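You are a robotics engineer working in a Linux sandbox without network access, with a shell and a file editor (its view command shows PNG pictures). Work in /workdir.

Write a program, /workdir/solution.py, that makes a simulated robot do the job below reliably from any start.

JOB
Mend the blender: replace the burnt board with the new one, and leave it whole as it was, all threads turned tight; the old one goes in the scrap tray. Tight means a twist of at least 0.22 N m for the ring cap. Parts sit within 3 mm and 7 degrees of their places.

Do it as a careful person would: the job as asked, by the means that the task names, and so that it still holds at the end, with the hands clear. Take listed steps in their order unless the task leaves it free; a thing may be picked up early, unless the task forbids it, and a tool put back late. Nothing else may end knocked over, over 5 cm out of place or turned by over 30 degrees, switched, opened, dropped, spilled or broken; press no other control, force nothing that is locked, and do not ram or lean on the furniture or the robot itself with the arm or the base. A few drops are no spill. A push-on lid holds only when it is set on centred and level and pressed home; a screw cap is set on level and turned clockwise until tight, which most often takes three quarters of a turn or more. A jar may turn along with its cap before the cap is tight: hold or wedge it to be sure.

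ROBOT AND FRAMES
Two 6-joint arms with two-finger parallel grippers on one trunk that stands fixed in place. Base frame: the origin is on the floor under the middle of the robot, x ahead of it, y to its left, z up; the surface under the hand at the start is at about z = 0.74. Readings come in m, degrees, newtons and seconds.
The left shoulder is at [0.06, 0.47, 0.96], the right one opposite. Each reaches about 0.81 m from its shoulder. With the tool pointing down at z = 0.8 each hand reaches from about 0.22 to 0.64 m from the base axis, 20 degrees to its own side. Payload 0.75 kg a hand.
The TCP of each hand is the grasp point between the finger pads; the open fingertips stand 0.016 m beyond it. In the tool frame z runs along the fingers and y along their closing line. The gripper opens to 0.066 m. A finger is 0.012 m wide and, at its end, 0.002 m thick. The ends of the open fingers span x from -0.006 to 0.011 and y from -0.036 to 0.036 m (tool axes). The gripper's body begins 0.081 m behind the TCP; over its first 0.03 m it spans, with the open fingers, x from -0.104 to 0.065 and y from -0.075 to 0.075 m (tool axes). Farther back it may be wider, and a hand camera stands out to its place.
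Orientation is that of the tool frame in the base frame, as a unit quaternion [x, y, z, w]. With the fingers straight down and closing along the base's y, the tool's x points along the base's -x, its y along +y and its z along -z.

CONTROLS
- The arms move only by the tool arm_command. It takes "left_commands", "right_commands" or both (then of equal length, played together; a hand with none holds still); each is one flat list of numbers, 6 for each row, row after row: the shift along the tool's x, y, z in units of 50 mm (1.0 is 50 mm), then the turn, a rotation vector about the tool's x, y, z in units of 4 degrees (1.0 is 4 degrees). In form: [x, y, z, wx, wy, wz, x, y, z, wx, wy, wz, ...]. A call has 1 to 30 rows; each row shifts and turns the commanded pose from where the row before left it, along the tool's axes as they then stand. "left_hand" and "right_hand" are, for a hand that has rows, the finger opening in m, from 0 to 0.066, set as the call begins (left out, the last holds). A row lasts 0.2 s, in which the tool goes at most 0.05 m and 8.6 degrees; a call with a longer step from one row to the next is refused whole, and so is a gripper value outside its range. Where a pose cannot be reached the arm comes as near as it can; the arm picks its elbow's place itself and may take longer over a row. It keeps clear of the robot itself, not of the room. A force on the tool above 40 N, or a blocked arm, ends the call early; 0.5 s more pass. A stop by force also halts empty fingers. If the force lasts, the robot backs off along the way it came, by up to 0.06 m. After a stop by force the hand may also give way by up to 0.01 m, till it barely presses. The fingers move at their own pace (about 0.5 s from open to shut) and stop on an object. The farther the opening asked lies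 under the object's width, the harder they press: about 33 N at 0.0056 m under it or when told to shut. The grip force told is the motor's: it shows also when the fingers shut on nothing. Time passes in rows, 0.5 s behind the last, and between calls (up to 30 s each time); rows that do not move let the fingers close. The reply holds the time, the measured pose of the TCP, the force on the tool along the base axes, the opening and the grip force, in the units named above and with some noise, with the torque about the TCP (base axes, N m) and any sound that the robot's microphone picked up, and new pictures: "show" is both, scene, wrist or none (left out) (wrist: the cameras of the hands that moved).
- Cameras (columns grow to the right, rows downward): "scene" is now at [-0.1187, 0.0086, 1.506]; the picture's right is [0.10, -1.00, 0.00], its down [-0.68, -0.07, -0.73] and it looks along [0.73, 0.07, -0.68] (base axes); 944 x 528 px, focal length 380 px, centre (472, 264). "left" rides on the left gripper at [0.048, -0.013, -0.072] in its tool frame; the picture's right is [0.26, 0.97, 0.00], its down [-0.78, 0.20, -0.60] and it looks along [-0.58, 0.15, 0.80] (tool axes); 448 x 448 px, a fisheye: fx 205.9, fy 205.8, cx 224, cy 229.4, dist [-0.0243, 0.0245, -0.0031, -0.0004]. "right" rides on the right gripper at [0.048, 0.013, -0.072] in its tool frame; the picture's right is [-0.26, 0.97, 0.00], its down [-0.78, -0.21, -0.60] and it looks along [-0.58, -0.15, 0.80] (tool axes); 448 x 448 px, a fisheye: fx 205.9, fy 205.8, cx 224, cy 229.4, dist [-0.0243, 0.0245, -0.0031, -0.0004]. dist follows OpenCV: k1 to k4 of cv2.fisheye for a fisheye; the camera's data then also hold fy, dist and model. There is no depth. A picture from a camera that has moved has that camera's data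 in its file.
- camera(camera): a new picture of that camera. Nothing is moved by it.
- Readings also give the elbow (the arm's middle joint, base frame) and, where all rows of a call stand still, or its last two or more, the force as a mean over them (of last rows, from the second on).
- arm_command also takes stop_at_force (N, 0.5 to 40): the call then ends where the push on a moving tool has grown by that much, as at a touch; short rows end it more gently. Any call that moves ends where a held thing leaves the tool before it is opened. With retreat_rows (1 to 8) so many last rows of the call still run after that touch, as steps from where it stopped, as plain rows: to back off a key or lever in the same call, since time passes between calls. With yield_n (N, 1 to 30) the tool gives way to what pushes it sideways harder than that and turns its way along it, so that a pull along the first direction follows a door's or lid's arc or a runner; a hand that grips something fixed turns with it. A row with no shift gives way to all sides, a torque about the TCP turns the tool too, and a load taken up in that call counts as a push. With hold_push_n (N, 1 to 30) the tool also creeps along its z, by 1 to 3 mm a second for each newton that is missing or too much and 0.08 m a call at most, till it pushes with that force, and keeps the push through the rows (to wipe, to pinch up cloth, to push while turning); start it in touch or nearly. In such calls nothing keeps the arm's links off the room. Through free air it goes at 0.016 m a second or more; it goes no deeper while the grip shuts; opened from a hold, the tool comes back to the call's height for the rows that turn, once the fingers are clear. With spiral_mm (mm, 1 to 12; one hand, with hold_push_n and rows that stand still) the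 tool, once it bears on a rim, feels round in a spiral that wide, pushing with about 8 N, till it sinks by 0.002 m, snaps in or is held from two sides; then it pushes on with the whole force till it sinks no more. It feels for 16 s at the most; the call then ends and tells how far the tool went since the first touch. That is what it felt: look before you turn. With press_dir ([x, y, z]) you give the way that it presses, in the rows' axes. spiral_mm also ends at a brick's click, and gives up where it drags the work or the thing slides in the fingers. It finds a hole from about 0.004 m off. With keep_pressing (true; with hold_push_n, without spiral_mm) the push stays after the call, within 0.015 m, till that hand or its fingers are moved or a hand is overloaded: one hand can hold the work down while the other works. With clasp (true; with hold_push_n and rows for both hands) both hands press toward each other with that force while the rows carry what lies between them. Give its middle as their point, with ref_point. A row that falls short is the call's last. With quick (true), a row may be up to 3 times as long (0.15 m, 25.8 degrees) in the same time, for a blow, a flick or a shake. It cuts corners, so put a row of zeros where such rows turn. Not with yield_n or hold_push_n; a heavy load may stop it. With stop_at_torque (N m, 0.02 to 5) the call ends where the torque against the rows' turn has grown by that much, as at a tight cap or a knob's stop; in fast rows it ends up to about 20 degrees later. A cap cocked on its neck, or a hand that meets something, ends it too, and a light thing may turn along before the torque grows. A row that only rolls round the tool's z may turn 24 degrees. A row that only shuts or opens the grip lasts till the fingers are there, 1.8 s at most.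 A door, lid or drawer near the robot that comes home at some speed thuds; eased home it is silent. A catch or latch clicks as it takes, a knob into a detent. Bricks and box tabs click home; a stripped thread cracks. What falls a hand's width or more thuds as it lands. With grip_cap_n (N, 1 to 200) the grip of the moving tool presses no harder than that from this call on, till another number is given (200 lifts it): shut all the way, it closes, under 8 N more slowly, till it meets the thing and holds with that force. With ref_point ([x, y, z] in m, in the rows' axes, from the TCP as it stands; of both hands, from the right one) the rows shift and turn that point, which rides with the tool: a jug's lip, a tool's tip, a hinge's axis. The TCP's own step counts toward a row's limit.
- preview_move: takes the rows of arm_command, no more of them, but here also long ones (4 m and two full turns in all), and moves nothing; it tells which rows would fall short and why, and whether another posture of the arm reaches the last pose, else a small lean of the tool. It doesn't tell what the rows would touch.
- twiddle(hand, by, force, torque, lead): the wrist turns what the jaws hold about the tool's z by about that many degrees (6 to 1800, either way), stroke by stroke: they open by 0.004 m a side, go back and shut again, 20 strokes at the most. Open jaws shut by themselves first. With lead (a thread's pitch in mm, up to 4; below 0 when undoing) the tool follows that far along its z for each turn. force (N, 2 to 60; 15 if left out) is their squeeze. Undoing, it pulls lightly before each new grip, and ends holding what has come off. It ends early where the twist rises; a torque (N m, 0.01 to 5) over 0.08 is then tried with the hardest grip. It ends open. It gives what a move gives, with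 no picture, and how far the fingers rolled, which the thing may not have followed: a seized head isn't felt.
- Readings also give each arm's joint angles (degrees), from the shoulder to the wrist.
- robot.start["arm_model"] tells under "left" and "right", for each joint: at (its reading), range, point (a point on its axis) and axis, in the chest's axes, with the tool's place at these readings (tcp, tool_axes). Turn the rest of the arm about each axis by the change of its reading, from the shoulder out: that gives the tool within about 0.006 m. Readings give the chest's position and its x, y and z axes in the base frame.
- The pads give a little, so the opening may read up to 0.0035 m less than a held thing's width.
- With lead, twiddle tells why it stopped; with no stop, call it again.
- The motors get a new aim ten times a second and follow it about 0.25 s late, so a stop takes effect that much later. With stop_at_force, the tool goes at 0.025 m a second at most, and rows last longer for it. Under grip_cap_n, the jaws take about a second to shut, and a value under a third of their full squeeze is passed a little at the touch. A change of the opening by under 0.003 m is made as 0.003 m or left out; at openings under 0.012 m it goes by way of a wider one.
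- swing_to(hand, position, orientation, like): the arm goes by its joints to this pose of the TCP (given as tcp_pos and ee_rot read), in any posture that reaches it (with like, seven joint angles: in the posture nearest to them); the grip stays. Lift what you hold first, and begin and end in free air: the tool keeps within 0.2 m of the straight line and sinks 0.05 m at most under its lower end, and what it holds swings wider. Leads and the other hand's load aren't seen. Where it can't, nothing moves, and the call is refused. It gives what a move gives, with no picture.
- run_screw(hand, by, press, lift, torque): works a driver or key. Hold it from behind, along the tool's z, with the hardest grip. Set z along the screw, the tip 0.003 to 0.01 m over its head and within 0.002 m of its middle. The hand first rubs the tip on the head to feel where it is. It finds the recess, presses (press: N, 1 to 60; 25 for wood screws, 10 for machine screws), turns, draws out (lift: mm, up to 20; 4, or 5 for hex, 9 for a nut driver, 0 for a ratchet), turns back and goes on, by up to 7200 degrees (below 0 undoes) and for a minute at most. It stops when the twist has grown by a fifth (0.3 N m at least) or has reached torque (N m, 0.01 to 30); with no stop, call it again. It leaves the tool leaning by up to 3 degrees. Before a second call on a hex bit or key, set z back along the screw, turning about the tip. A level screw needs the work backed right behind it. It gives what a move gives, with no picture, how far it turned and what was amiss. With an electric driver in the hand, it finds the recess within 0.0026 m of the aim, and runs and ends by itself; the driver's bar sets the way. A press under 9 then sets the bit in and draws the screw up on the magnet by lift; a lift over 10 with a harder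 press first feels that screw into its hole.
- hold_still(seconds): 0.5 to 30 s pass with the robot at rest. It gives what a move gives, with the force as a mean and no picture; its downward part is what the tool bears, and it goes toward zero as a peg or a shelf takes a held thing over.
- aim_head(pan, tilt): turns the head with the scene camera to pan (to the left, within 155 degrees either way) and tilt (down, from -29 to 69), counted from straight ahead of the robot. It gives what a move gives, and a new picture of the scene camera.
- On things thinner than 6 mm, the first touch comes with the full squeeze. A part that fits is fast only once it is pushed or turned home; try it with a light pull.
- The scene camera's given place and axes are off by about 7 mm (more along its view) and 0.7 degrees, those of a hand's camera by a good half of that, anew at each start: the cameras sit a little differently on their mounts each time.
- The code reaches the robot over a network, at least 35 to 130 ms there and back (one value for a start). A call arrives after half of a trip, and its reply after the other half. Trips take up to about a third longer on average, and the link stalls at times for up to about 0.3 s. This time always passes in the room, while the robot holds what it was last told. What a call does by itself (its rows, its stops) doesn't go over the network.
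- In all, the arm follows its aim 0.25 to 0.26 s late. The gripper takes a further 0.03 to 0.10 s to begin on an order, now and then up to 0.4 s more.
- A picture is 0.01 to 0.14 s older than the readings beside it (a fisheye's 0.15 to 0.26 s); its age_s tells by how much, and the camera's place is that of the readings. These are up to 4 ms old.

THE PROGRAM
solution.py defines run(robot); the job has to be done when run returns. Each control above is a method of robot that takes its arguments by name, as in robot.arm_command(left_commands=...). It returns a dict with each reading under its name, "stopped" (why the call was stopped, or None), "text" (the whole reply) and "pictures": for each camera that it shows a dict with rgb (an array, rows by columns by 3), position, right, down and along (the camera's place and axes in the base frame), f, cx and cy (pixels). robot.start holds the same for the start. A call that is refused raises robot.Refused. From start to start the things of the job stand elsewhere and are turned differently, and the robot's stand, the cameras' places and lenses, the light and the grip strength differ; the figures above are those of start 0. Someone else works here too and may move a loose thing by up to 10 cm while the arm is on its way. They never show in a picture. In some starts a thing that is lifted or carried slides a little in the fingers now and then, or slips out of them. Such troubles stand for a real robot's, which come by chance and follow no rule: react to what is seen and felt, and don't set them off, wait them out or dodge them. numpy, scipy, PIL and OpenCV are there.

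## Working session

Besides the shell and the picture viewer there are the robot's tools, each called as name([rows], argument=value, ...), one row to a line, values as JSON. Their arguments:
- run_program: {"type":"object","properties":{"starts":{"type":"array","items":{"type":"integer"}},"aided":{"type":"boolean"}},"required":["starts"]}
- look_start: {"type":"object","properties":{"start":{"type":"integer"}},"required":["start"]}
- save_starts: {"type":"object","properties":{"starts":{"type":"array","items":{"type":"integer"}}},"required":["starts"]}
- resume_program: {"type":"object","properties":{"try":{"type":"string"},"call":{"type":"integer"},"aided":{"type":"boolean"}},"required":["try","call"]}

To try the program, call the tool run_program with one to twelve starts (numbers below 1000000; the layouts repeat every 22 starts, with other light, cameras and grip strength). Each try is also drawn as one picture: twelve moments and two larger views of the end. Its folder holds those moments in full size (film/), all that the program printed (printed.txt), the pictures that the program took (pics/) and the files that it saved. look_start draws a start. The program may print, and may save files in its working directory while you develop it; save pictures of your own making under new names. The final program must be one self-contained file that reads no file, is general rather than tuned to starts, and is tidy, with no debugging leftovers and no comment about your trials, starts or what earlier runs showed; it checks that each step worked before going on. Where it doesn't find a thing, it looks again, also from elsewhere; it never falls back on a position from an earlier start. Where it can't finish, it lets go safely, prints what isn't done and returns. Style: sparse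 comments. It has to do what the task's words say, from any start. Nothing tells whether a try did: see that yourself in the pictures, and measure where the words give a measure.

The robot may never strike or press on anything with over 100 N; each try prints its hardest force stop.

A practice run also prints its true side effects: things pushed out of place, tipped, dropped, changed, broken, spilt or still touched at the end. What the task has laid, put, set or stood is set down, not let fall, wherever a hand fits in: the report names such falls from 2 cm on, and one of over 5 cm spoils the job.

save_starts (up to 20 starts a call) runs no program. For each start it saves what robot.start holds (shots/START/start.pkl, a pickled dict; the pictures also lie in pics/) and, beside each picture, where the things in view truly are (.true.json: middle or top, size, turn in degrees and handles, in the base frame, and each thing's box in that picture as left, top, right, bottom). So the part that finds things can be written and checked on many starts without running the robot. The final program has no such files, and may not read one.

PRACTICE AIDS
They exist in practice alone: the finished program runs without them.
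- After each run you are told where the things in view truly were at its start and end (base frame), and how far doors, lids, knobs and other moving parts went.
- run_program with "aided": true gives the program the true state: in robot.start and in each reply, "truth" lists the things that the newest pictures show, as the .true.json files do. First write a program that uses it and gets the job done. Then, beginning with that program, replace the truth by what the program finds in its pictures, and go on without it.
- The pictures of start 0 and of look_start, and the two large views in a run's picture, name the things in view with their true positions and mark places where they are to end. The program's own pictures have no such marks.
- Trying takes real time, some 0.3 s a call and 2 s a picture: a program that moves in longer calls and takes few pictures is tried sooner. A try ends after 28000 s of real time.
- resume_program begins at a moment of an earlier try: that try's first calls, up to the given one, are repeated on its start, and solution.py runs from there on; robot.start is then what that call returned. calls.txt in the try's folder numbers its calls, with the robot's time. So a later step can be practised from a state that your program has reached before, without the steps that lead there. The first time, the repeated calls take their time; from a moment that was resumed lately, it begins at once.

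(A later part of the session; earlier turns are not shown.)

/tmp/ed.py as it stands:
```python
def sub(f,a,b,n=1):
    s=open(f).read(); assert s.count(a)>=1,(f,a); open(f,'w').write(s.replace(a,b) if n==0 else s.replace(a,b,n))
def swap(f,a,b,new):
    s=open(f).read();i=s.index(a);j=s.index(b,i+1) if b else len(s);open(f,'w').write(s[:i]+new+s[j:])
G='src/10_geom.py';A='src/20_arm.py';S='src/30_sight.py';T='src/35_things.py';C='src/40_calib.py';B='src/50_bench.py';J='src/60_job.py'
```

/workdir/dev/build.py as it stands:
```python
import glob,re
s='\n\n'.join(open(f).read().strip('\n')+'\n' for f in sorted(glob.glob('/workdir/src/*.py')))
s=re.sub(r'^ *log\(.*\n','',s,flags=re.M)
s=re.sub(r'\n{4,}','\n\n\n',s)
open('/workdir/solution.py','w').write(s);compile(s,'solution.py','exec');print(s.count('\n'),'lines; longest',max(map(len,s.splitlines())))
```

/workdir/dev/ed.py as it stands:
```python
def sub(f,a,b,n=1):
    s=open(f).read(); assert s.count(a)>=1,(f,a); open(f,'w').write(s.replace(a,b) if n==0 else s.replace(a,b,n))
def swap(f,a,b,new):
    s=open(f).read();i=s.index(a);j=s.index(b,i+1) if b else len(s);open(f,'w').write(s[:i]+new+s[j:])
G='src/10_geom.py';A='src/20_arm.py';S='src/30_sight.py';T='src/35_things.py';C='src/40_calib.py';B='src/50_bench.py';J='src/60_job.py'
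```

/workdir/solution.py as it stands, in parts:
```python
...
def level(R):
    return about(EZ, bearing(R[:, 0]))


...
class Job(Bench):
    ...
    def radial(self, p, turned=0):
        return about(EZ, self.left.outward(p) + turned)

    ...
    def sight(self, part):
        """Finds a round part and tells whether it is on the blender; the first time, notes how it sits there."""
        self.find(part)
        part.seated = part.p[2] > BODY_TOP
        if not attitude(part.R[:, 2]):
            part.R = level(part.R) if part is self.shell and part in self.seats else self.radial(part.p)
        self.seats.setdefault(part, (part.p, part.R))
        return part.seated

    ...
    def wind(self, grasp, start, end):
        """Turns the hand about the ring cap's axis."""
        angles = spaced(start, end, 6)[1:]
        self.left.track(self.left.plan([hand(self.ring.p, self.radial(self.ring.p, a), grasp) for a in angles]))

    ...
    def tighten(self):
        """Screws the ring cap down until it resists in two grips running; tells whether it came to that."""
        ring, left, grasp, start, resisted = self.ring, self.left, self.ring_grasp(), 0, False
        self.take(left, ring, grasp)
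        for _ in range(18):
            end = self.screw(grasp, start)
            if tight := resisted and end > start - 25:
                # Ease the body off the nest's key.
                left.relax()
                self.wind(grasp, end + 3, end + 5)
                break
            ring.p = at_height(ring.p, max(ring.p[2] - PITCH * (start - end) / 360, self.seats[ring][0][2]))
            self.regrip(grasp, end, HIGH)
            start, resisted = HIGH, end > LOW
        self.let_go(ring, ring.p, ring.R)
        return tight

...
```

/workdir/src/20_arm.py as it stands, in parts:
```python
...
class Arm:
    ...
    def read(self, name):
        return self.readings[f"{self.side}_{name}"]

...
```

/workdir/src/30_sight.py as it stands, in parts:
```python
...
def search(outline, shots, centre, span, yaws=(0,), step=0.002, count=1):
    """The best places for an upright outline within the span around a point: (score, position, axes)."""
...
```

```bash
cd /workdir && python - <<'EOF'
import glob,re
for d in ['081_start177','081_start179','081_start181','080_start163','083_start220','084_start245','081_start176']:
    L=open(f'runs/{d}/log.txt').read();a=L.index('CHECKPOINT fit_ring');b=L.index('CHECKPOINT fit_knob')
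    W=[l for l in L[a:b].splitlines() if 'wind ->' in l]
    seq=[]
    for k,l in enumerate(W):
        y=re.findall(r'yaw (-?\d+)',l)
        if len(y)<2: continue
        off=re.search(r'off \((.*?)\)',l).group(1).split()[2];w=l.split()[-1]
        if not seq or seq[-1][1]!=y[1]: seq.append((k,y[1],off,w))
    q=[l for l in L[a:b].splitlines() if 'travel' in l][-3][-40:]
    print(d,len(W),' '.join('%d:%s(%s,%s)'%(s[0],s[1],s[2],s[3][-3:]) for s in seq[:14]))
EOF
```

```text
081_start177 113 0:-88(-2.8,495) 1:-90(-2.7,495) 24:-89(-0.8,660) 25:-90(0.2,495) 28:-89(0.1,495) 30:-90(-0.2,495) 84:-91(-1.9,495) 85:-93(-2.2,495) 86:-97(-2.3,495) 87:-98(-2.2,493) 89:-99(-2.2,493) 90:-98(-2.3,493) 99:-99(-1.3,493) 100:-98(-0.6,493)
081_start179 111 0:-91(-0.9,493) 1:-93(-0.9,493) 46:-99(-2.8,490) 48:-98(-1.2,660) 88:-97(-0.0,499) 89:-98(-0.0,499) 90:-97(0.0,499) 92:-98(-0.3,499) 93:-97(-0.2,499) 98:-98(-0.1,502) 110:-96(-0.5,505)
081_start181 109 0:-93(-1.9,493) 1:-94(-2.1,493) 4:-95(2.1,493) 25:-96(-1.6,493) 26:-95(-1.3,493) 32:-96(-0.6,492) 41:-95(-0.0,493) 43:-96(-0.1,493) 44:-95(-0.1,493) 46:-96(-1.1,493) 83:-94(-0.3,660) 84:-96(-2.1,499) 88:-97(-2.1,498) 89:-98(-2.2,498)
080_start163 106 0:-92(-1.0,493) 1:-94(-1.3,493) 6:-93(0.6,493) 11:-94(0.7,493) 13:-93(0.6,493) 18:-94(-0.6,496) 25:-93(2.3,493) 26:-94(2.4,493) 46:-98(-1.5,496) 52:-97(-1.2,659) 67:-98(2.3,493) 69:-97(2.0,493) 82:-98(1.8,493) 84:-97(-0.7,496)
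083_start220 111 0:-88(-0.1,506) 2:-89(-0.4,506) 4:-91(-0.9,506) 5:-90(-1.0,506) 18:-91(-0.2,506) 22:-90(-0.3,506) 25:-91(1.2,506) 27:-90(1.1,506) 39:-91(-0.6,506) 47:-90(0.4,506) 84:-93(-2.6,506) 85:-96(-2.5,506) 86:-97(-2.4,506) 90:-98(-2.5,506)
084_start245 108 0:-88(-0.1,493) 1:-89(-0.3,493) 2:-90(-0.2,493) 3:-89(-1.0,660) 4:-90(0.3,493) 46:-99(-3.2,493) 49:-98(-3.1,493) 52:-97(-2.0,660) 55:-98(0.0,493) 80:-97(-0.5,493) 84:-98(-0.3,493) 107:-95(0.4,508)
081_start176 107 0:-89(0.0,509) 4:-90(-0.2,509) 11:-91(-0.6,509) 16:-90(-0.8,509) 18:-91(-1.9,509) 36:-90(-0.1,509) 41:-91(-0.1,509) 49:-90(-0.9,509) 53:-91(0.8,509) 54:-90(0.8,509) 56:-91(0.4,509) 60:-90(0.5,509) 61:-91(0.7,509) 69:-90(0.6,509)
```

run_program(starts=[1009,2471,5830,7717,12345,20663,48112,77003,130457,402918,655321,901234])

```text
start 1009: the program ran to its end; ended at 1861 s after 962 calls; force stops 0; side effects: none; picture: runs/089_start1009/film.png
truly, at the start (base frame, m): new board middle [0.471, 0.189, 0.744], turned 127.0 degrees; handle shell middle [0.47, 0.07, 0.903], turned -90.0 degrees; ring cap middle [0.47, 0.07, 0.947], turned -90.0 degrees; top knob middle [0.47, 0.07, 0.96], turned -90.0 degrees; scrap tray top [0.51, -0.23, 0.744], turned -90.0 degrees; blender body middle [0.47, 0.07, 0.854], turned -90.0 degrees; board block middle [0.53, 0.27, 0.748], turned -90.0 degrees; scrap tray middle [0.51, -0.23, 0.757], turned -90.0 degrees
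truly, at the end (base frame, m): handle shell middle [0.47, 0.069, 0.903], turned -90.0 degrees; ring cap middle [0.47, 0.07, 0.947], turned 58.0 degrees; top knob middle [0.47, 0.07, 0.96], turned -90.0 degrees; burnt board middle [0.512, -0.229, 0.749], turned 118.0 degrees; scrap tray top [0.51, -0.23, 0.744], turned -90.0 degrees

start 2471: the program ran to its end; ended at 1938 s after 994 calls; force stops 0; side effects: none; picture: runs/089_start2471/film.png
truly, at the start (base frame, m): new board middle [0.534, 0.157, 0.744], turned -180.0 degrees; handle shell middle [0.42, 0.12, 0.903], turned -90.0 degrees; ring cap middle [0.42, 0.12, 0.947], turned -90.0 degrees; top knob middle [0.42, 0.12, 0.96], turned -90.0 degrees; scrap tray top [0.46, -0.18, 0.744], turned -90.0 degrees; blender body middle [0.42, 0.12, 0.854], turned -90.0 degrees; scrap tray middle [0.46, -0.18, 0.757], turned -90.0 degrees; board block middle [0.48, 0.32, 0.748], turned -90.0 degrees
truly, at the end (base frame, m): handle shell middle [0.42, 0.12, 0.903], turned -89.0 degrees; ring cap middle [0.42, 0.12, 0.947], turned 47.0 degrees; top knob middle [0.42, 0.12, 0.96], turned -92.0 degrees; burnt board middle [0.46, -0.181, 0.749], turned 127.0 degrees; scrap tray top [0.46, -0.18, 0.744], turned -90.0 degrees; board block middle [0.481, 0.32, 0.748], turned -91.0 degrees

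start 5830: the program ran to its end; ended at 2130 s after 1052 calls; force stops 0; side effects: none; picture: runs/089_start5830/film.png
truly, at the start (base frame, m): new board middle [0.519, -0.025, 0.744], turned 36.0 degrees; handle shell middle [0.42, 0.07, 0.903], turned -90.0 degrees; ring cap middle [0.42, 0.07, 0.947], turned -90.0 degrees; top knob middle [0.42, 0.07, 0.96], turned -90.0 degrees; scrap tray top [0.46, -0.23, 0.744], turned -90.0 degrees; blender body middle [0.42, 0.07, 0.854], turned -90.0 degrees; scrap tray middle [0.46, -0.23, 0.757], turned -90.0 degrees; board block middle [0.48, 0.27, 0.748], turned -90.0 degrees
truly, at the end (base frame, m): handle shell middle [0.42, 0.07, 0.903], turned -88.0 degrees; ring cap middle [0.42, 0.07, 0.947], turned 67.0 degrees; top knob middle [0.42, 0.07, 0.96], turned -91.0 degrees; burnt board middle [0.462, -0.231, 0.749], turned 122.0 degrees; scrap tray top [0.461, -0.231, 0.744], turned -90.0 degrees

start 7717: the program ran to its end; ended at 2021 s after 1042 calls; force stops 0; side effects: none; picture: runs/089_start7717/film.png
truly, at the start (base frame, m): new board middle [0.364, -0.015, 0.744], turned 169.0 degrees; handle shell middle [0.37, 0.12, 0.903], turned -90.0 degrees; ring cap middle [0.37, 0.12, 0.947], turned -90.0 degrees; top knob middle [0.37, 0.12, 0.96], turned -90.0 degrees; scrap tray top [0.41, -0.18, 0.744], turned -90.0 degrees; blender body middle [0.37, 0.12, 0.854], turned -90.0 degrees; scrap tray middle [0.41, -0.18, 0.757], turned -90.0 degrees; board block middle [0.43, 0.32, 0.748], turned -90.0 degrees
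truly, at the end (base frame, m): handle shell middle [0.37, 0.121, 0.903], turned -90.0 degrees; ring cap middle [0.37, 0.12, 0.947], turned 31.0 degrees; top knob middle [0.37, 0.12, 0.96], turned -89.0 degrees; burnt board middle [0.412, -0.181, 0.749], turned 131.0 degrees; scrap tray top [0.412, -0.181, 0.744], turned -90.0 degrees; board block middle [0.428, 0.32, 0.748], turned -91.0 degrees

start 12345: the program ran to its end; ended at 2008 s after 1060 calls; force stops 0; side effects: none; picture: runs/089_start12345/film.png
truly, at the start (base frame, m): new board middle [0.637, 0.375, 0.744], turned 8.0 degrees; handle shell middle [0.52, 0.17, 0.903], turned -90.0 degrees; ring cap middle [0.52, 0.17, 0.947], turned -90.0 degrees; top knob middle [0.52, 0.17, 0.96], turned -90.0 degrees; scrap tray top [0.56, -0.13, 0.744], turned -90.0 degrees; blender body middle [0.52, 0.17, 0.854], turned -90.0 degrees; board block middle [0.58, 0.37, 0.748], turned -90.0 degrees
truly, at the end (base frame, m): handle shell middle [0.52, 0.17, 0.903], turned -93.0 degrees; ring cap middle [0.52, 0.17, 0.947], turned 72.0 degrees; top knob middle [0.52, 0.17, 0.96], turned -102.0 degrees; burnt board middle [0.564, -0.129, 0.749], turned -115.0 degrees; scrap tray top [0.56, -0.13, 0.744], turned -90.0 degrees; board block middle [0.58, 0.37, 0.748], turned -91.0 degrees
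fit_knob: the knob is not where it was

start 20663: the program ran to its end; ended at 2472 s after 1323 calls; force stops 0; side effects: none; picture: runs/089_start20663/film.png
truly, at the start (base frame, m): new board middle [0.654, 0.311, 0.744], turned 85.0 degrees; handle shell middle [0.47, 0.12, 0.903], turned -90.0 degrees; ring cap middle [0.47, 0.12, 0.947], turned -90.0 degrees; top knob middle [0.47, 0.12, 0.96], turned -90.0 degrees; scrap tray top [0.51, -0.18, 0.744], turned -90.0 degrees; blender body middle [0.47, 0.12, 0.854], turned -90.0 degrees; scrap tray middle [0.51, -0.18, 0.757], turned -90.0 degrees
truly, at the end (base frame, m): handle shell middle [0.469, 0.12, 0.903], turned -92.0 degrees; ring cap middle [0.47, 0.12, 0.947], turned 49.0 degrees; top knob middle [0.47, 0.12, 0.96], turned -90.0 degrees; burnt board middle [0.511, -0.18, 0.749], turned 126.0 degrees; scrap tray top [0.51, -0.18, 0.744], turned -90.0 degrees; board block middle [0.528, 0.32, 0.748], turned -90.0 degrees
fit_shell: the shell is not where it was

start 48112: the program ran to its end; ended at 2060 s after 1032 calls; force stops 0; side effects: none; picture: runs/089_start48112/film.png
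truly, at the start (base frame, m): new board middle [0.279, 0.111, 0.744], turned 96.0 degrees; handle shell middle [0.37, 0.02, 0.903], turned -90.0 degrees; ring cap middle [0.37, 0.02, 0.947], turned -90.0 degrees; top knob middle [0.37, 0.02, 0.96], turned -90.0 degrees; scrap tray top [0.41, -0.28, 0.744], turned -90.0 degrees; blender body middle [0.37, 0.02, 0.854], turned -90.0 degrees; scrap tray middle [0.41, -0.28, 0.757], turned -90.0 degrees; board block middle [0.43, 0.22, 0.748], turned -90.0 degrees; leaflet middle [0.593, -0.269, 0.873], turned -88.0 degrees
truly, at the end (base frame, m): handle shell middle [0.37, 0.02, 0.903], turned -92.0 degrees; ring cap middle [0.37, 0.02, 0.947], turned 76.0 degrees; top knob middle [0.37, 0.02, 0.96], turned -90.0 degrees; burnt board middle [0.412, -0.28, 0.749], turned 119.0 degrees; scrap tray top [0.41, -0.279, 0.744], turned -90.0 degrees; scrap tray middle [0.41, -0.279, 0.757], turned -90.0 degrees

start 77003: the program ran to its end; ended at 2096 s after 1072 calls; force stops 0; side effects: none; picture: runs/089_start77003/film.png
truly, at the start (base frame, m): new board middle [0.637, 0.375, 0.744], turned 8.0 degrees; handle shell middle [0.52, 0.17, 0.903], turned -90.0 degrees; ring cap middle [0.52, 0.17, 0.947], turned -90.0 degrees; top knob middle [0.52, 0.17, 0.96], turned -90.0 degrees; scrap tray top [0.56, -0.13, 0.744], turned -90.0 degrees; blender body middle [0.52, 0.17, 0.854], turned -90.0 degrees; board block middle [0.58, 0.37, 0.748], turned -90.0 degrees; scrap tray middle [0.56, -0.13, 0.757], turned -90.0 degrees
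truly, at the end (base frame, m): handle shell middle [0.52, 0.17, 0.903], turned -92.0 degrees; ring cap middle [0.52, 0.17, 0.947], turned 60.0 degrees; top knob middle [0.52, 0.17, 0.96], turned -90.0 degrees; burnt board middle [0.561, -0.133, 0.749], turned -116.0 degrees; scrap tray top [0.56, -0.13, 0.744], turned -90.0 degrees; board block middle [0.577, 0.37, 0.748], turned -90.0 degrees
stand_board: the fingers have not got the new board

start 130457: the program ran to its end; ended at 1906 s after 965 calls; force stops 0; side effects: none; picture: runs/089_start130457/film.png
truly, at the start (base frame, m): new board middle [0.471, 0.189, 0.744], turned 127.0 degrees; handle shell middle [0.47, 0.07, 0.903], turned -90.0 degrees; ring cap middle [0.47, 0.07, 0.947], turned -90.0 degrees; top knob middle [0.47, 0.07, 0.96], turned -90.0 degrees; scrap tray top [0.51, -0.23, 0.744], turned -90.0 degrees; blender body middle [0.47, 0.07, 0.854], turned -90.0 degrees; board block middle [0.53, 0.27, 0.748], turned -90.0 degrees; scrap tray middle [0.51, -0.23, 0.757], turned -90.0 degrees
truly, at the end (base frame, m): handle shell middle [0.47, 0.07, 0.903], turned -91.0 degrees; ring cap middle [0.47, 0.07, 0.947], turned 67.0 degrees; top knob middle [0.47, 0.07, 0.96], turned -90.0 degrees; burnt board middle [0.513, -0.229, 0.749], turned 118.0 degrees; scrap tray top [0.51, -0.23, 0.744], turned -90.0 degrees

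start 402918: the program ran to its end; ended at 1913 s after 1003 calls; force stops 0; side effects: none; picture: runs/089_start402918/film.png
truly, at the start (base frame, m): new board middle [0.354, 0.262, 0.744], turned -95.0 degrees; handle shell middle [0.47, 0.17, 0.903], turned -90.0 degrees; ring cap middle [0.47, 0.17, 0.947], turned -90.0 degrees; top knob middle [0.47, 0.17, 0.96], turned -90.0 degrees; scrap tray top [0.51, -0.13, 0.744], turned -90.0 degrees; blender body middle [0.47, 0.17, 0.854], turned -90.0 degrees; board block middle [0.53, 0.37, 0.748], turned -90.0 degrees
truly, at the end (base frame, m): handle shell middle [0.47, 0.17, 0.903], turned -90.0 degrees; ring cap middle [0.47, 0.17, 0.947], turned 71.0 degrees; top knob middle [0.47, 0.17, 0.96], turned -90.0 degrees; burnt board middle [0.512, -0.132, 0.749], turned 173.0 degrees; scrap tray top [0.51, -0.13, 0.744], turned -90.0 degrees; board block middle [0.527, 0.37, 0.748], turned -91.0 degrees

start 655321: the program ran to its end; ended at 1859 s after 971 calls; force stops 0; side effects: none; picture: runs/089_start655321/film.png
truly, at the start (base frame, m): new board middle [0.534, 0.157, 0.744], turned -180.0 degrees; handle shell middle [0.42, 0.12, 0.903], turned -90.0 degrees; ring cap middle [0.42, 0.12, 0.947], turned -90.0 degrees; top knob middle [0.42, 0.12, 0.96], turned -90.0 degrees; scrap tray top [0.46, -0.18, 0.744], turned -90.0 degrees; blender body middle [0.42, 0.12, 0.854], turned -90.0 degrees; board block middle [0.48, 0.32, 0.748], turned -90.0 degrees; scrap tray middle [0.46, -0.18, 0.757], turned -90.0 degrees
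truly, at the end (base frame, m): handle shell middle [0.42, 0.12, 0.903], turned -90.0 degrees; ring cap middle [0.42, 0.12, 0.947], turned 53.0 degrees; top knob middle [0.42, 0.12, 0.96], turned -90.0 degrees; burnt board middle [0.462, -0.178, 0.749], turned 126.0 degrees; scrap tray top [0.46, -0.18, 0.744], turned -90.0 degrees; board block middle [0.479, 0.32, 0.748], turned -91.0 degrees

start 901234: the program ran to its end; ended at 1964 s after 1030 calls; force stops 0; side effects: none; picture: runs/089_start901234/film.png
truly, at the start (base frame, m): new board middle [0.637, 0.351, 0.75], turned -114.0 degrees; handle shell middle [0.52, 0.17, 0.903], turned -90.0 degrees; ring cap middle [0.52, 0.17, 0.947], turned -90.0 degrees; top knob middle [0.52, 0.17, 0.96], turned -90.0 degrees; scrap tray top [0.56, -0.13, 0.744], turned -90.0 degrees; blender body middle [0.52, 0.17, 0.854], turned -90.0 degrees
truly, at the end (base frame, m): handle shell middle [0.52, 0.17, 0.903], turned -94.0 degrees; ring cap middle [0.52, 0.17, 0.947], turned 73.0 degrees; top knob middle [0.52, 0.17, 0.96], turned -90.0 degrees; burnt board middle [0.563, -0.127, 0.749], turned -114.0 degrees; scrap tray top [0.56, -0.13, 0.744], turned -90.0 degrees
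```

```bash
cd /workdir && cp -r src dev/src_old15 && python - <<'EOF'
import sys;sys.path.insert(0,'dev')
from ed import *
sub(J,"part.R = level(part.R) if part is self.shell and part in self.seats else self.radial(part.p)","part.R = level(part.R) if part is not self.ring and part in self.seats else self.radial(part.p)")
sub(J,"self.wind(grasp, end + 3, end + 5)","self.wind(grasp, end + 3, end + 6)")
EOF
python dev/build.py; diff solution.py runs/089_start1009/solution.py
grep -l "left the tool" runs/0[6-8]*/log.txt | tr '\n' ' '
```

```text
1792 lines; longest 120
1438c1438
<             part.R = level(part.R) if part is not self.ring and part in self.seats else self.radial(part.p)
---
>             part.R = level(part.R) if part is self.shell and part in self.seats else self.radial(part.p)
1690c1690
<                 self.wind(grasp, end + 3, end + 6)
---
>                 self.wind(grasp, end + 3, end + 5)
runs/060_start4/log.txt runs/066_start11/log.txt runs/066_start14/log.txt runs/075_start117/log.txt runs/075_start123/log.txt runs/080_start169/log.txt runs/081_start192/log.txt runs/083_start223/log.txt runs/083_start226/log.txt runs/085_start289/log.txt runs/086_start289/log.txt 
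```

run_program(starts=[12345,313,217,289,117,123,169,192,223,226,11,14])

```text
start 12345: the program ran to its end; ended at 1963 s after 1036 calls; force stops 0; side effects: none; picture: runs/090_start12345/film.png
truly, at the start (base frame, m): new board middle [0.637, 0.375, 0.744], turned 8.0 degrees; handle shell middle [0.52, 0.17, 0.903], turned -90.0 degrees; ring cap middle [0.52, 0.17, 0.947], turned -90.0 degrees; top knob middle [0.52, 0.17, 0.96], turned -90.0 degrees; scrap tray top [0.56, -0.13, 0.744], turned -90.0 degrees; blender body middle [0.52, 0.17, 0.854], turned -90.0 degrees; board block middle [0.58, 0.37, 0.748], turned -90.0 degrees
truly, at the end (base frame, m): handle shell middle [0.52, 0.17, 0.903], turned -94.0 degrees; ring cap middle [0.52, 0.17, 0.947], turned 36.0 degrees; top knob middle [0.52, 0.17, 0.96], turned -90.0 degrees; burnt board middle [0.562, -0.129, 0.749], turned -115.0 degrees; scrap tray top [0.56, -0.13, 0.744], turned -90.0 degrees; board block middle [0.577, 0.371, 0.748], turned -91.0 degrees

start 313: the program ran to its end; ended at 2005 s after 1018 calls; force stops 0; side effects: none; picture: runs/090_start313/film.png
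truly, at the start (base frame, m): new board middle [0.654, 0.311, 0.744], turned 85.0 degrees; handle shell middle [0.47, 0.12, 0.903], turned -90.0 degrees; ring cap middle [0.47, 0.12, 0.947], turned -90.0 degrees; top knob middle [0.47, 0.12, 0.96], turned -90.0 degrees; scrap tray top [0.51, -0.18, 0.744], turned -90.0 degrees; blender body middle [0.47, 0.12, 0.854], turned -90.0 degrees; scrap tray middle [0.51, -0.18, 0.757], turned -90.0 degrees
truly, at the end (base frame, m): handle shell middle [0.471, 0.12, 0.903], turned -93.0 degrees; ring cap middle [0.47, 0.12, 0.947], turned 52.0 degrees; top knob middle [0.47, 0.12, 0.96], turned -90.0 degrees; burnt board middle [0.513, -0.182, 0.749], turned 126.0 degrees; scrap tray top [0.511, -0.181, 0.744], turned -90.0 degrees; board block middle [0.528, 0.32, 0.748], turned -91.0 degrees

start 217: the program ran to its end; ended at 1958 s after 1012 calls; force stops 0; side effects: none; picture: runs/090_start217/film.png
truly, at the start (base frame, m): new board middle [0.471, 0.189, 0.744], turned 127.0 degrees; handle shell middle [0.47, 0.07, 0.903], turned -90.0 degrees; ring cap middle [0.47, 0.07, 0.947], turned -90.0 degrees; top knob middle [0.47, 0.07, 0.96], turned -90.0 degrees; scrap tray top [0.51, -0.23, 0.744], turned -90.0 degrees; blender body middle [0.47, 0.07, 0.854], turned -90.0 degrees; board block middle [0.53, 0.27, 0.748], turned -90.0 degrees; scrap tray middle [0.51, -0.23, 0.757], turned -90.0 degrees
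truly, at the end (base frame, m): handle shell middle [0.47, 0.07, 0.903], turned -91.0 degrees; ring cap middle [0.47, 0.07, 0.947], turned 47.0 degrees; top knob middle [0.47, 0.07, 0.96], turned -90.0 degrees; burnt board middle [0.515, -0.228, 0.749], turned 118.0 degrees; scrap tray top [0.51, -0.23, 0.744], turned -90.0 degrees
scrap_burnt: right arm: stopped in row 12 (right hand): the held thing left the tool; the commanded pose is now the measured one

start 289: the program ran to its end; ended at 1964 s after 1023 calls; force stops 0; side effects: none; picture: runs/090_start289/film.png
truly, at the start (base frame, m): new board middle [0.637, 0.375, 0.744], turned 8.0 degrees; handle shell middle [0.52, 0.17, 0.903], turned -90.0 degrees; ring cap middle [0.52, 0.17, 0.947], turned -90.0 degrees; top knob middle [0.52, 0.17, 0.96], turned -90.0 degrees; scrap tray top [0.56, -0.13, 0.744], turned -90.0 degrees; blender body middle [0.52, 0.17, 0.854], turned -90.0 degrees
truly, at the end (base frame, m): handle shell middle [0.52, 0.17, 0.903], turned -90.0 degrees; ring cap middle [0.52, 0.17, 0.947], turned 58.0 degrees; top knob middle [0.52, 0.17, 0.96], turned -90.0 degrees; burnt board middle [0.563, -0.128, 0.749], turned -115.0 degrees; scrap tray top [0.56, -0.131, 0.744], turned -90.0 degrees; board block middle [0.578, 0.37, 0.748], turned -91.0 degrees

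start 117: the program ran to its end; ended at 1895 s after 994 calls; force stops 0; side effects: none; picture: runs/090_start117/film.png
truly, at the start (base frame, m): new board middle [0.534, 0.157, 0.744], turned -180.0 degrees; handle shell middle [0.42, 0.12, 0.903], turned -90.0 degrees; ring cap middle [0.42, 0.12, 0.947], turned -90.0 degrees; top knob middle [0.42, 0.12, 0.96], turned -90.0 degrees; scrap tray top [0.46, -0.18, 0.744], turned -90.0 degrees; blender body middle [0.42, 0.12, 0.854], turned -90.0 degrees; board block middle [0.48, 0.32, 0.748], turned -90.0 degrees; scrap tray middle [0.46, -0.18, 0.757], turned -90.0 degrees
truly, at the end (base frame, m): handle shell middle [0.42, 0.12, 0.903], turned -87.0 degrees; ring cap middle [0.42, 0.12, 0.947], turned 34.0 degrees; top knob middle [0.42, 0.12, 0.96], turned -92.0 degrees; burnt board middle [0.464, -0.177, 0.749], turned 126.0 degrees; scrap tray top [0.46, -0.18, 0.744], turned -90.0 degrees; board block middle [0.48, 0.32, 0.748], turned -90.0 degrees

start 123: the program ran to its end; ended at 2270 s after 1147 calls; force stops 0; side effects: none; picture: runs/090_start123/film.png
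truly, at the start (base frame, m): new board middle [0.515, 0.181, 0.744], turned -76.0 degrees; handle shell middle [0.42, 0.12, 0.903], turned -90.0 degrees; ring cap middle [0.42, 0.12, 0.947], turned -90.0 degrees; top knob middle [0.42, 0.12, 0.96], turned -90.0 degrees; scrap tray top [0.46, -0.18, 0.744], turned -90.0 degrees; blender body middle [0.42, 0.12, 0.854], turned -90.0 degrees; board block middle [0.48, 0.32, 0.748], turned -90.0 degrees; scrap tray middle [0.46, -0.18, 0.757], turned -90.0 degrees
truly, at the end (base frame, m): handle shell middle [0.42, 0.12, 0.903], turned -87.0 degrees; ring cap middle [0.42, 0.12, 0.947], turned -134.0 degrees; top knob middle [0.42, 0.12, 0.96], turned -93.0 degrees; burnt board middle [0.464, -0.178, 0.749], turned 125.0 degrees; scrap tray top [0.46, -0.18, 0.744], turned -90.0 degrees; board block middle [0.479, 0.319, 0.748], turned -91.0 degrees
stand_board: the new board is not where it was
remove_ring: left arm: stopped in row 18 (left hand): the held thing left the tool; the commanded pose is now the measured one
fit_board: left arm: stopped in row 6 (left hand): the held thing left the tool; the commanded pose is now the measured one

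start 169: the program ran to its end; ended at 1872 s after 966 calls; force stops 0; side effects: none; picture: runs/090_start169/film.png
truly, at the start (base frame, m): new board middle [0.301, 0.239, 0.744], turned -10.0 degrees; handle shell middle [0.42, 0.12, 0.903], turned -90.0 degrees; ring cap middle [0.42, 0.12, 0.947], turned -90.0 degrees; top knob middle [0.42, 0.12, 0.96], turned -90.0 degrees; scrap tray top [0.46, -0.18, 0.744], turned -90.0 degrees; blender body middle [0.42, 0.12, 0.854], turned -90.0 degrees; board block middle [0.48, 0.32, 0.748], turned -90.0 degrees; scrap tray middle [0.46, -0.18, 0.757], turned -90.0 degrees
truly, at the end (base frame, m): handle shell middle [0.42, 0.12, 0.903], turned -91.0 degrees; ring cap middle [0.42, 0.12, 0.947], turned 28.0 degrees; top knob middle [0.42, 0.12, 0.96], turned -90.0 degrees; burnt board middle [0.462, -0.179, 0.749], turned 126.0 degrees; scrap tray top [0.46, -0.18, 0.744], turned -90.0 degrees; board block middle [0.48, 0.319, 0.748], turned -91.0 degrees

start 192: the program ran to its end; ended at 2002 s after 1001 calls; force stops 0; side effects: none; picture: runs/090_start192/film.png
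truly, at the start (base frame, m): new board middle [0.612, 0.379, 0.744], turned -126.0 degrees; handle shell middle [0.42, 0.17, 0.903], turned -90.0 degrees; ring cap middle [0.42, 0.17, 0.947], turned -90.0 degrees; top knob middle [0.42, 0.17, 0.96], turned -90.0 degrees; scrap tray top [0.46, -0.13, 0.744], turned -90.0 degrees; blender body middle [0.42, 0.17, 0.854], turned -90.0 degrees; board block middle [0.48, 0.37, 0.748], turned -90.0 degrees
truly, at the end (base frame, m): handle shell middle [0.42, 0.17, 0.903], turned -90.0 degrees; ring cap middle [0.42, 0.17, 0.947], turned 51.0 degrees; top knob middle [0.42, 0.17, 0.96], turned -90.0 degrees; burnt board middle [0.46, -0.131, 0.749], turned 132.0 degrees; scrap tray top [0.46, -0.13, 0.744], turned -90.0 degrees; board block middle [0.48, 0.37, 0.748], turned -91.0 degrees
stand_board: the new board is not where it was

start 223: the program ran to its end; ended at 1929 s after 1015 calls; force stops 0; side effects: none; picture: runs/090_start223/film.png
truly, at the start (base frame, m): new board middle [0.637, 0.375, 0.744], turned 8.0 degrees; handle shell middle [0.52, 0.17, 0.903], turned -90.0 degrees; ring cap middle [0.52, 0.17, 0.947], turned -90.0 degrees; top knob middle [0.52, 0.17, 0.96], turned -90.0 degrees; scrap tray top [0.56, -0.13, 0.744], turned -90.0 degrees; blender body middle [0.52, 0.17, 0.854], turned -90.0 degrees; scrap tray middle [0.56, -0.13, 0.757], turned -90.0 degrees
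truly, at the end (base frame, m): handle shell middle [0.52, 0.17, 0.903], turned -88.0 degrees; ring cap middle [0.52, 0.17, 0.947], turned 57.0 degrees; top knob middle [0.52, 0.17, 0.96], turned -92.0 degrees; burnt board middle [0.559, -0.136, 0.749], turned -115.0 degrees; scrap tray top [0.56, -0.13, 0.744], turned -90.0 degrees; board block middle [0.579, 0.37, 0.748], turned -91.0 degrees

start 226: the program ran to its end; ended at 2041 s after 1033 calls; force stops 0; side effects: none; picture: runs/090_start226/film.png
truly, at the start (base frame, m): new board middle [0.481, 0.225, 0.744], turned 4.0 degrees; handle shell middle [0.42, 0.12, 0.903], turned -90.0 degrees; ring cap middle [0.42, 0.12, 0.947], turned -90.0 degrees; top knob middle [0.42, 0.12, 0.96], turned -90.0 degrees; scrap tray top [0.46, -0.18, 0.744], turned -90.0 degrees; blender body middle [0.42, 0.12, 0.854], turned -90.0 degrees; scrap tray middle [0.46, -0.18, 0.757], turned -90.0 degrees; board block middle [0.48, 0.32, 0.748], turned -90.0 degrees
truly, at the end (base frame, m): handle shell middle [0.42, 0.12, 0.903], turned -89.0 degrees; ring cap middle [0.42, 0.12, 0.947], turned 61.0 degrees; top knob middle [0.42, 0.12, 0.96], turned -91.0 degrees; burnt board middle [0.461, -0.179, 0.749], turned 126.0 degrees; scrap tray top [0.46, -0.18, 0.744], turned -90.0 degrees; board block middle [0.479, 0.32, 0.748], turned -91.0 degrees

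start 11: the program ran to its end; ended at 3490 s after 1624 calls; force stops 0; side effects: none; picture: runs/090_start11/film.png
truly, at the start (base frame, m): new board middle [0.39, 0.204, 0.744], turned 148.0 degrees; handle shell middle [0.47, 0.17, 0.903], turned -90.0 degrees; ring cap middle [0.47, 0.17, 0.947], turned -90.0 degrees; top knob middle [0.47, 0.17, 0.96], turned -90.0 degrees; scrap tray top [0.51, -0.13, 0.744], turned -90.0 degrees; blender body middle [0.47, 0.17, 0.854], turned -90.0 degrees; board block middle [0.53, 0.37, 0.748], turned -90.0 degrees; scrap tray middle [0.51, -0.13, 0.757], turned -90.0 degrees
truly, at the end (base frame, m): new board middle [0.459, 0.169, 0.899], turned -89.0 degrees; handle shell middle [0.47, 0.169, 0.903], turned -89.0 degrees; ring cap middle [0.556, 0.349, 0.76], turned 103.0 degrees; top knob middle [0.496, 0.567, 0.746], turned -41.0 degrees; burnt board middle [0.511, -0.134, 0.749], turned 173.0 degrees; scrap tray top [0.51, -0.13, 0.744], turned -90.0 degrees; board block middle [0.529, 0.37, 0.748], turned -91.0 degrees
fit_ring: left arm: stopped in row 13 (left hand): the held thing left the tool; the commanded pose is now the measured one
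fit_ring: the ring cap is not to be found
fit_ring: the ring cap is not to be found
fit_ring: the ring cap is not to be found
fit_ring: the ring cap is not to be found
fit_ring: the ring cap is not to be found
fit_ring: the ring cap is not to be found
Not done: fit ring, fit knob, rest

start 14: the program ran to its end; ended at 1958 s after 1011 calls; force stops 0; side effects: none; picture: runs/090_start14/film.png
truly, at the start (base frame, m): new board middle [0.604, 0.15, 0.744], turned -30.0 degrees; handle shell middle [0.47, 0.12, 0.903], turned -90.0 degrees; ring cap middle [0.47, 0.12, 0.947], turned -90.0 degrees; top knob middle [0.47, 0.12, 0.96], turned -90.0 degrees; scrap tray top [0.51, -0.18, 0.744], turned -90.0 degrees; blender body middle [0.47, 0.12, 0.854], turned -90.0 degrees; scrap tray middle [0.51, -0.18, 0.757], turned -90.0 degrees; board block middle [0.53, 0.32, 0.748], turned -90.0 degrees
truly, at the end (base frame, m): handle shell middle [0.47, 0.12, 0.903], turned -91.0 degrees; ring cap middle [0.47, 0.12, 0.947], turned 65.0 degrees; top knob middle [0.47, 0.12, 0.96], turned -90.0 degrees; burnt board middle [0.513, -0.18, 0.749], turned 122.0 degrees; scrap tray top [0.51, -0.18, 0.744], turned -90.0 degrees; board block middle [0.53, 0.32, 0.748], turned -91.0 degrees
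```

```bash
cd /workdir && grep -n "left the tool" runs/090_start11/calls.txt | cut -c1-200; sed -n 1,3p runs/090_start11/calls.txt | cut -c1-200; ls runs/090_start11/pics/*.png | sed 's/.*\///' | tr '\n' ' ' | cut -c1-2600
```

```text
1 1.6 s swing_to
2 3.9 s swing_to
3 10.6 s arm_command
000_left.png 000_right.png 000_scene.png 008_left.png 015_left.png 021_left.png 026_left.png 032_left.png 038_left.png 043_left.png 049_left.png 055_left.png 060_left.png 065_left.png 071_left.png 079_right.png 085_right.png 090_right.png 095_right.png 1001_right.png 1005_right.png 1009_right.png 1013_right.png 1017_right.png 101_right.png 1021_right.png 1026_right.png 1031_right.png 1035_right.png 1040_right.png 1044_right.png 1050_right.png 1054_right.png 1059_right.png 1063_right.png 1068_right.png 106_right.png 1072_right.png 1087_left.png 1091_left.png 1096_left.png 1099_left.png 1105_left.png 1109_left.png 1113_left.png 1118_left.png 111_right.png 1123_left.png 1128_left.png 1133_left.png 1138_left.png 1143_left.png 1147_left.png 1151_left.png 1157_right.png 1161_right.png 1166_right.png 1171_right.png 1176_right.png 117_right.png 1180_right.png 1186_right.png 1191_right.png 1195_right.png 1199_right.png 1206_left.png 1210_left.png 1214_left.png 1218_left.png 121_right.png 1224_right.png 1228_right.png 1233_right.png 1238_right.png 1253_left.png 1257_left.png 1262_left.png 1265_left.png 126_right.png 1271_left.png 1275_left.png 1279_left.png 1283_left.png 1288_left.png 1292_left.png 1296_left.png 1301_left.png 1305_left.png 1310_left.png 1314_left.png 131_right.png 1320_right.png 1324_right.png 1328_right.png 1332_right.png 1337_right.png 1341_right.png 1345_right.png 1349_right.png 1353_right.png 1357_right.png 1363_right.png 1367_right.png 1374_left.png 1378_left.png 137_right.png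 1385_right.png 1389_right.png 1394_right.png 1398_right.png 1413_left.png 1417_left.png 1422_left.png 1425_left.png 1431_left.png 1436_left.png 1440_left.png 1445_left.png 1449_left.png 144_left.png 1453_left.png 1457_left.png 1461_left.png 1465_left.png 1471_right.png 1475_right.png 1479_right.png 1484_right.png 1488_right.png 148_left.png 1492_right.png 1496_right.png 1500_right.png 1504_right.png 1510_left.png 1514_left.png 1519_left.png 1523_left.png 1530_right.png 1534_right.png 1539_right.png 153_left.png 1543_right.png 1557_left.png 1561_left.png 1566_left.png 1569_left.png 156_left.png 1573_left.png 1576_left.png 1582_left.png 1588_left.png 1593_left.png 1598_left.png 1602_left.png 1606_left.png 1610_left.png 1614_left.png 1619_left.png 1625_right.png 162_left.png 1630_right.png 1635_right.png 1640_right.png 1644_right.png 1648_right.png 1652_right.png 1656_right.png 1661_right.png 1668_right.png 1672_right.png 1677_right.png 167_left.png 1681_right.png 1686_right.png 1690_right.png 174_left.png 191_left.png 193_left.png 211_left.png 215_left.png 225_right.png 2
```

View /workdir/runs/090_start11/film.png

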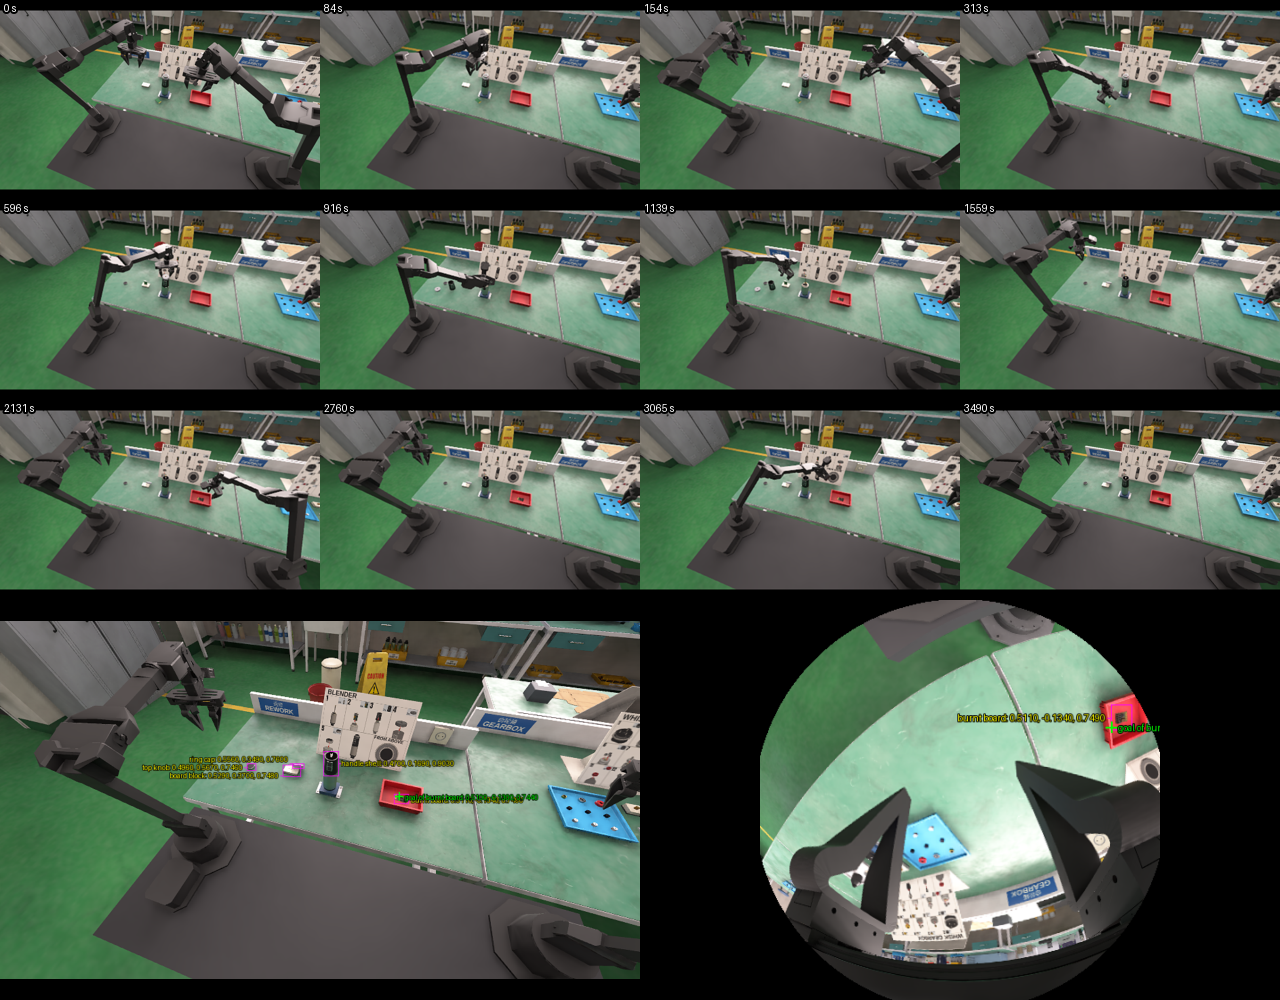

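```bash
cd /workdir && ls && wc -l src/*.py solution.py
```

```text
dev
pics
runs
shots
solution.py
src
start0
    98 src/10_geom.py
   330 src/20_arm.py
   173 src/30_sight.py
   228 src/35_things.py
    89 src/40_calib.py
   270 src/50_bench.py
   606 src/60_job.py
  1792 solution.py
  3586 total
```

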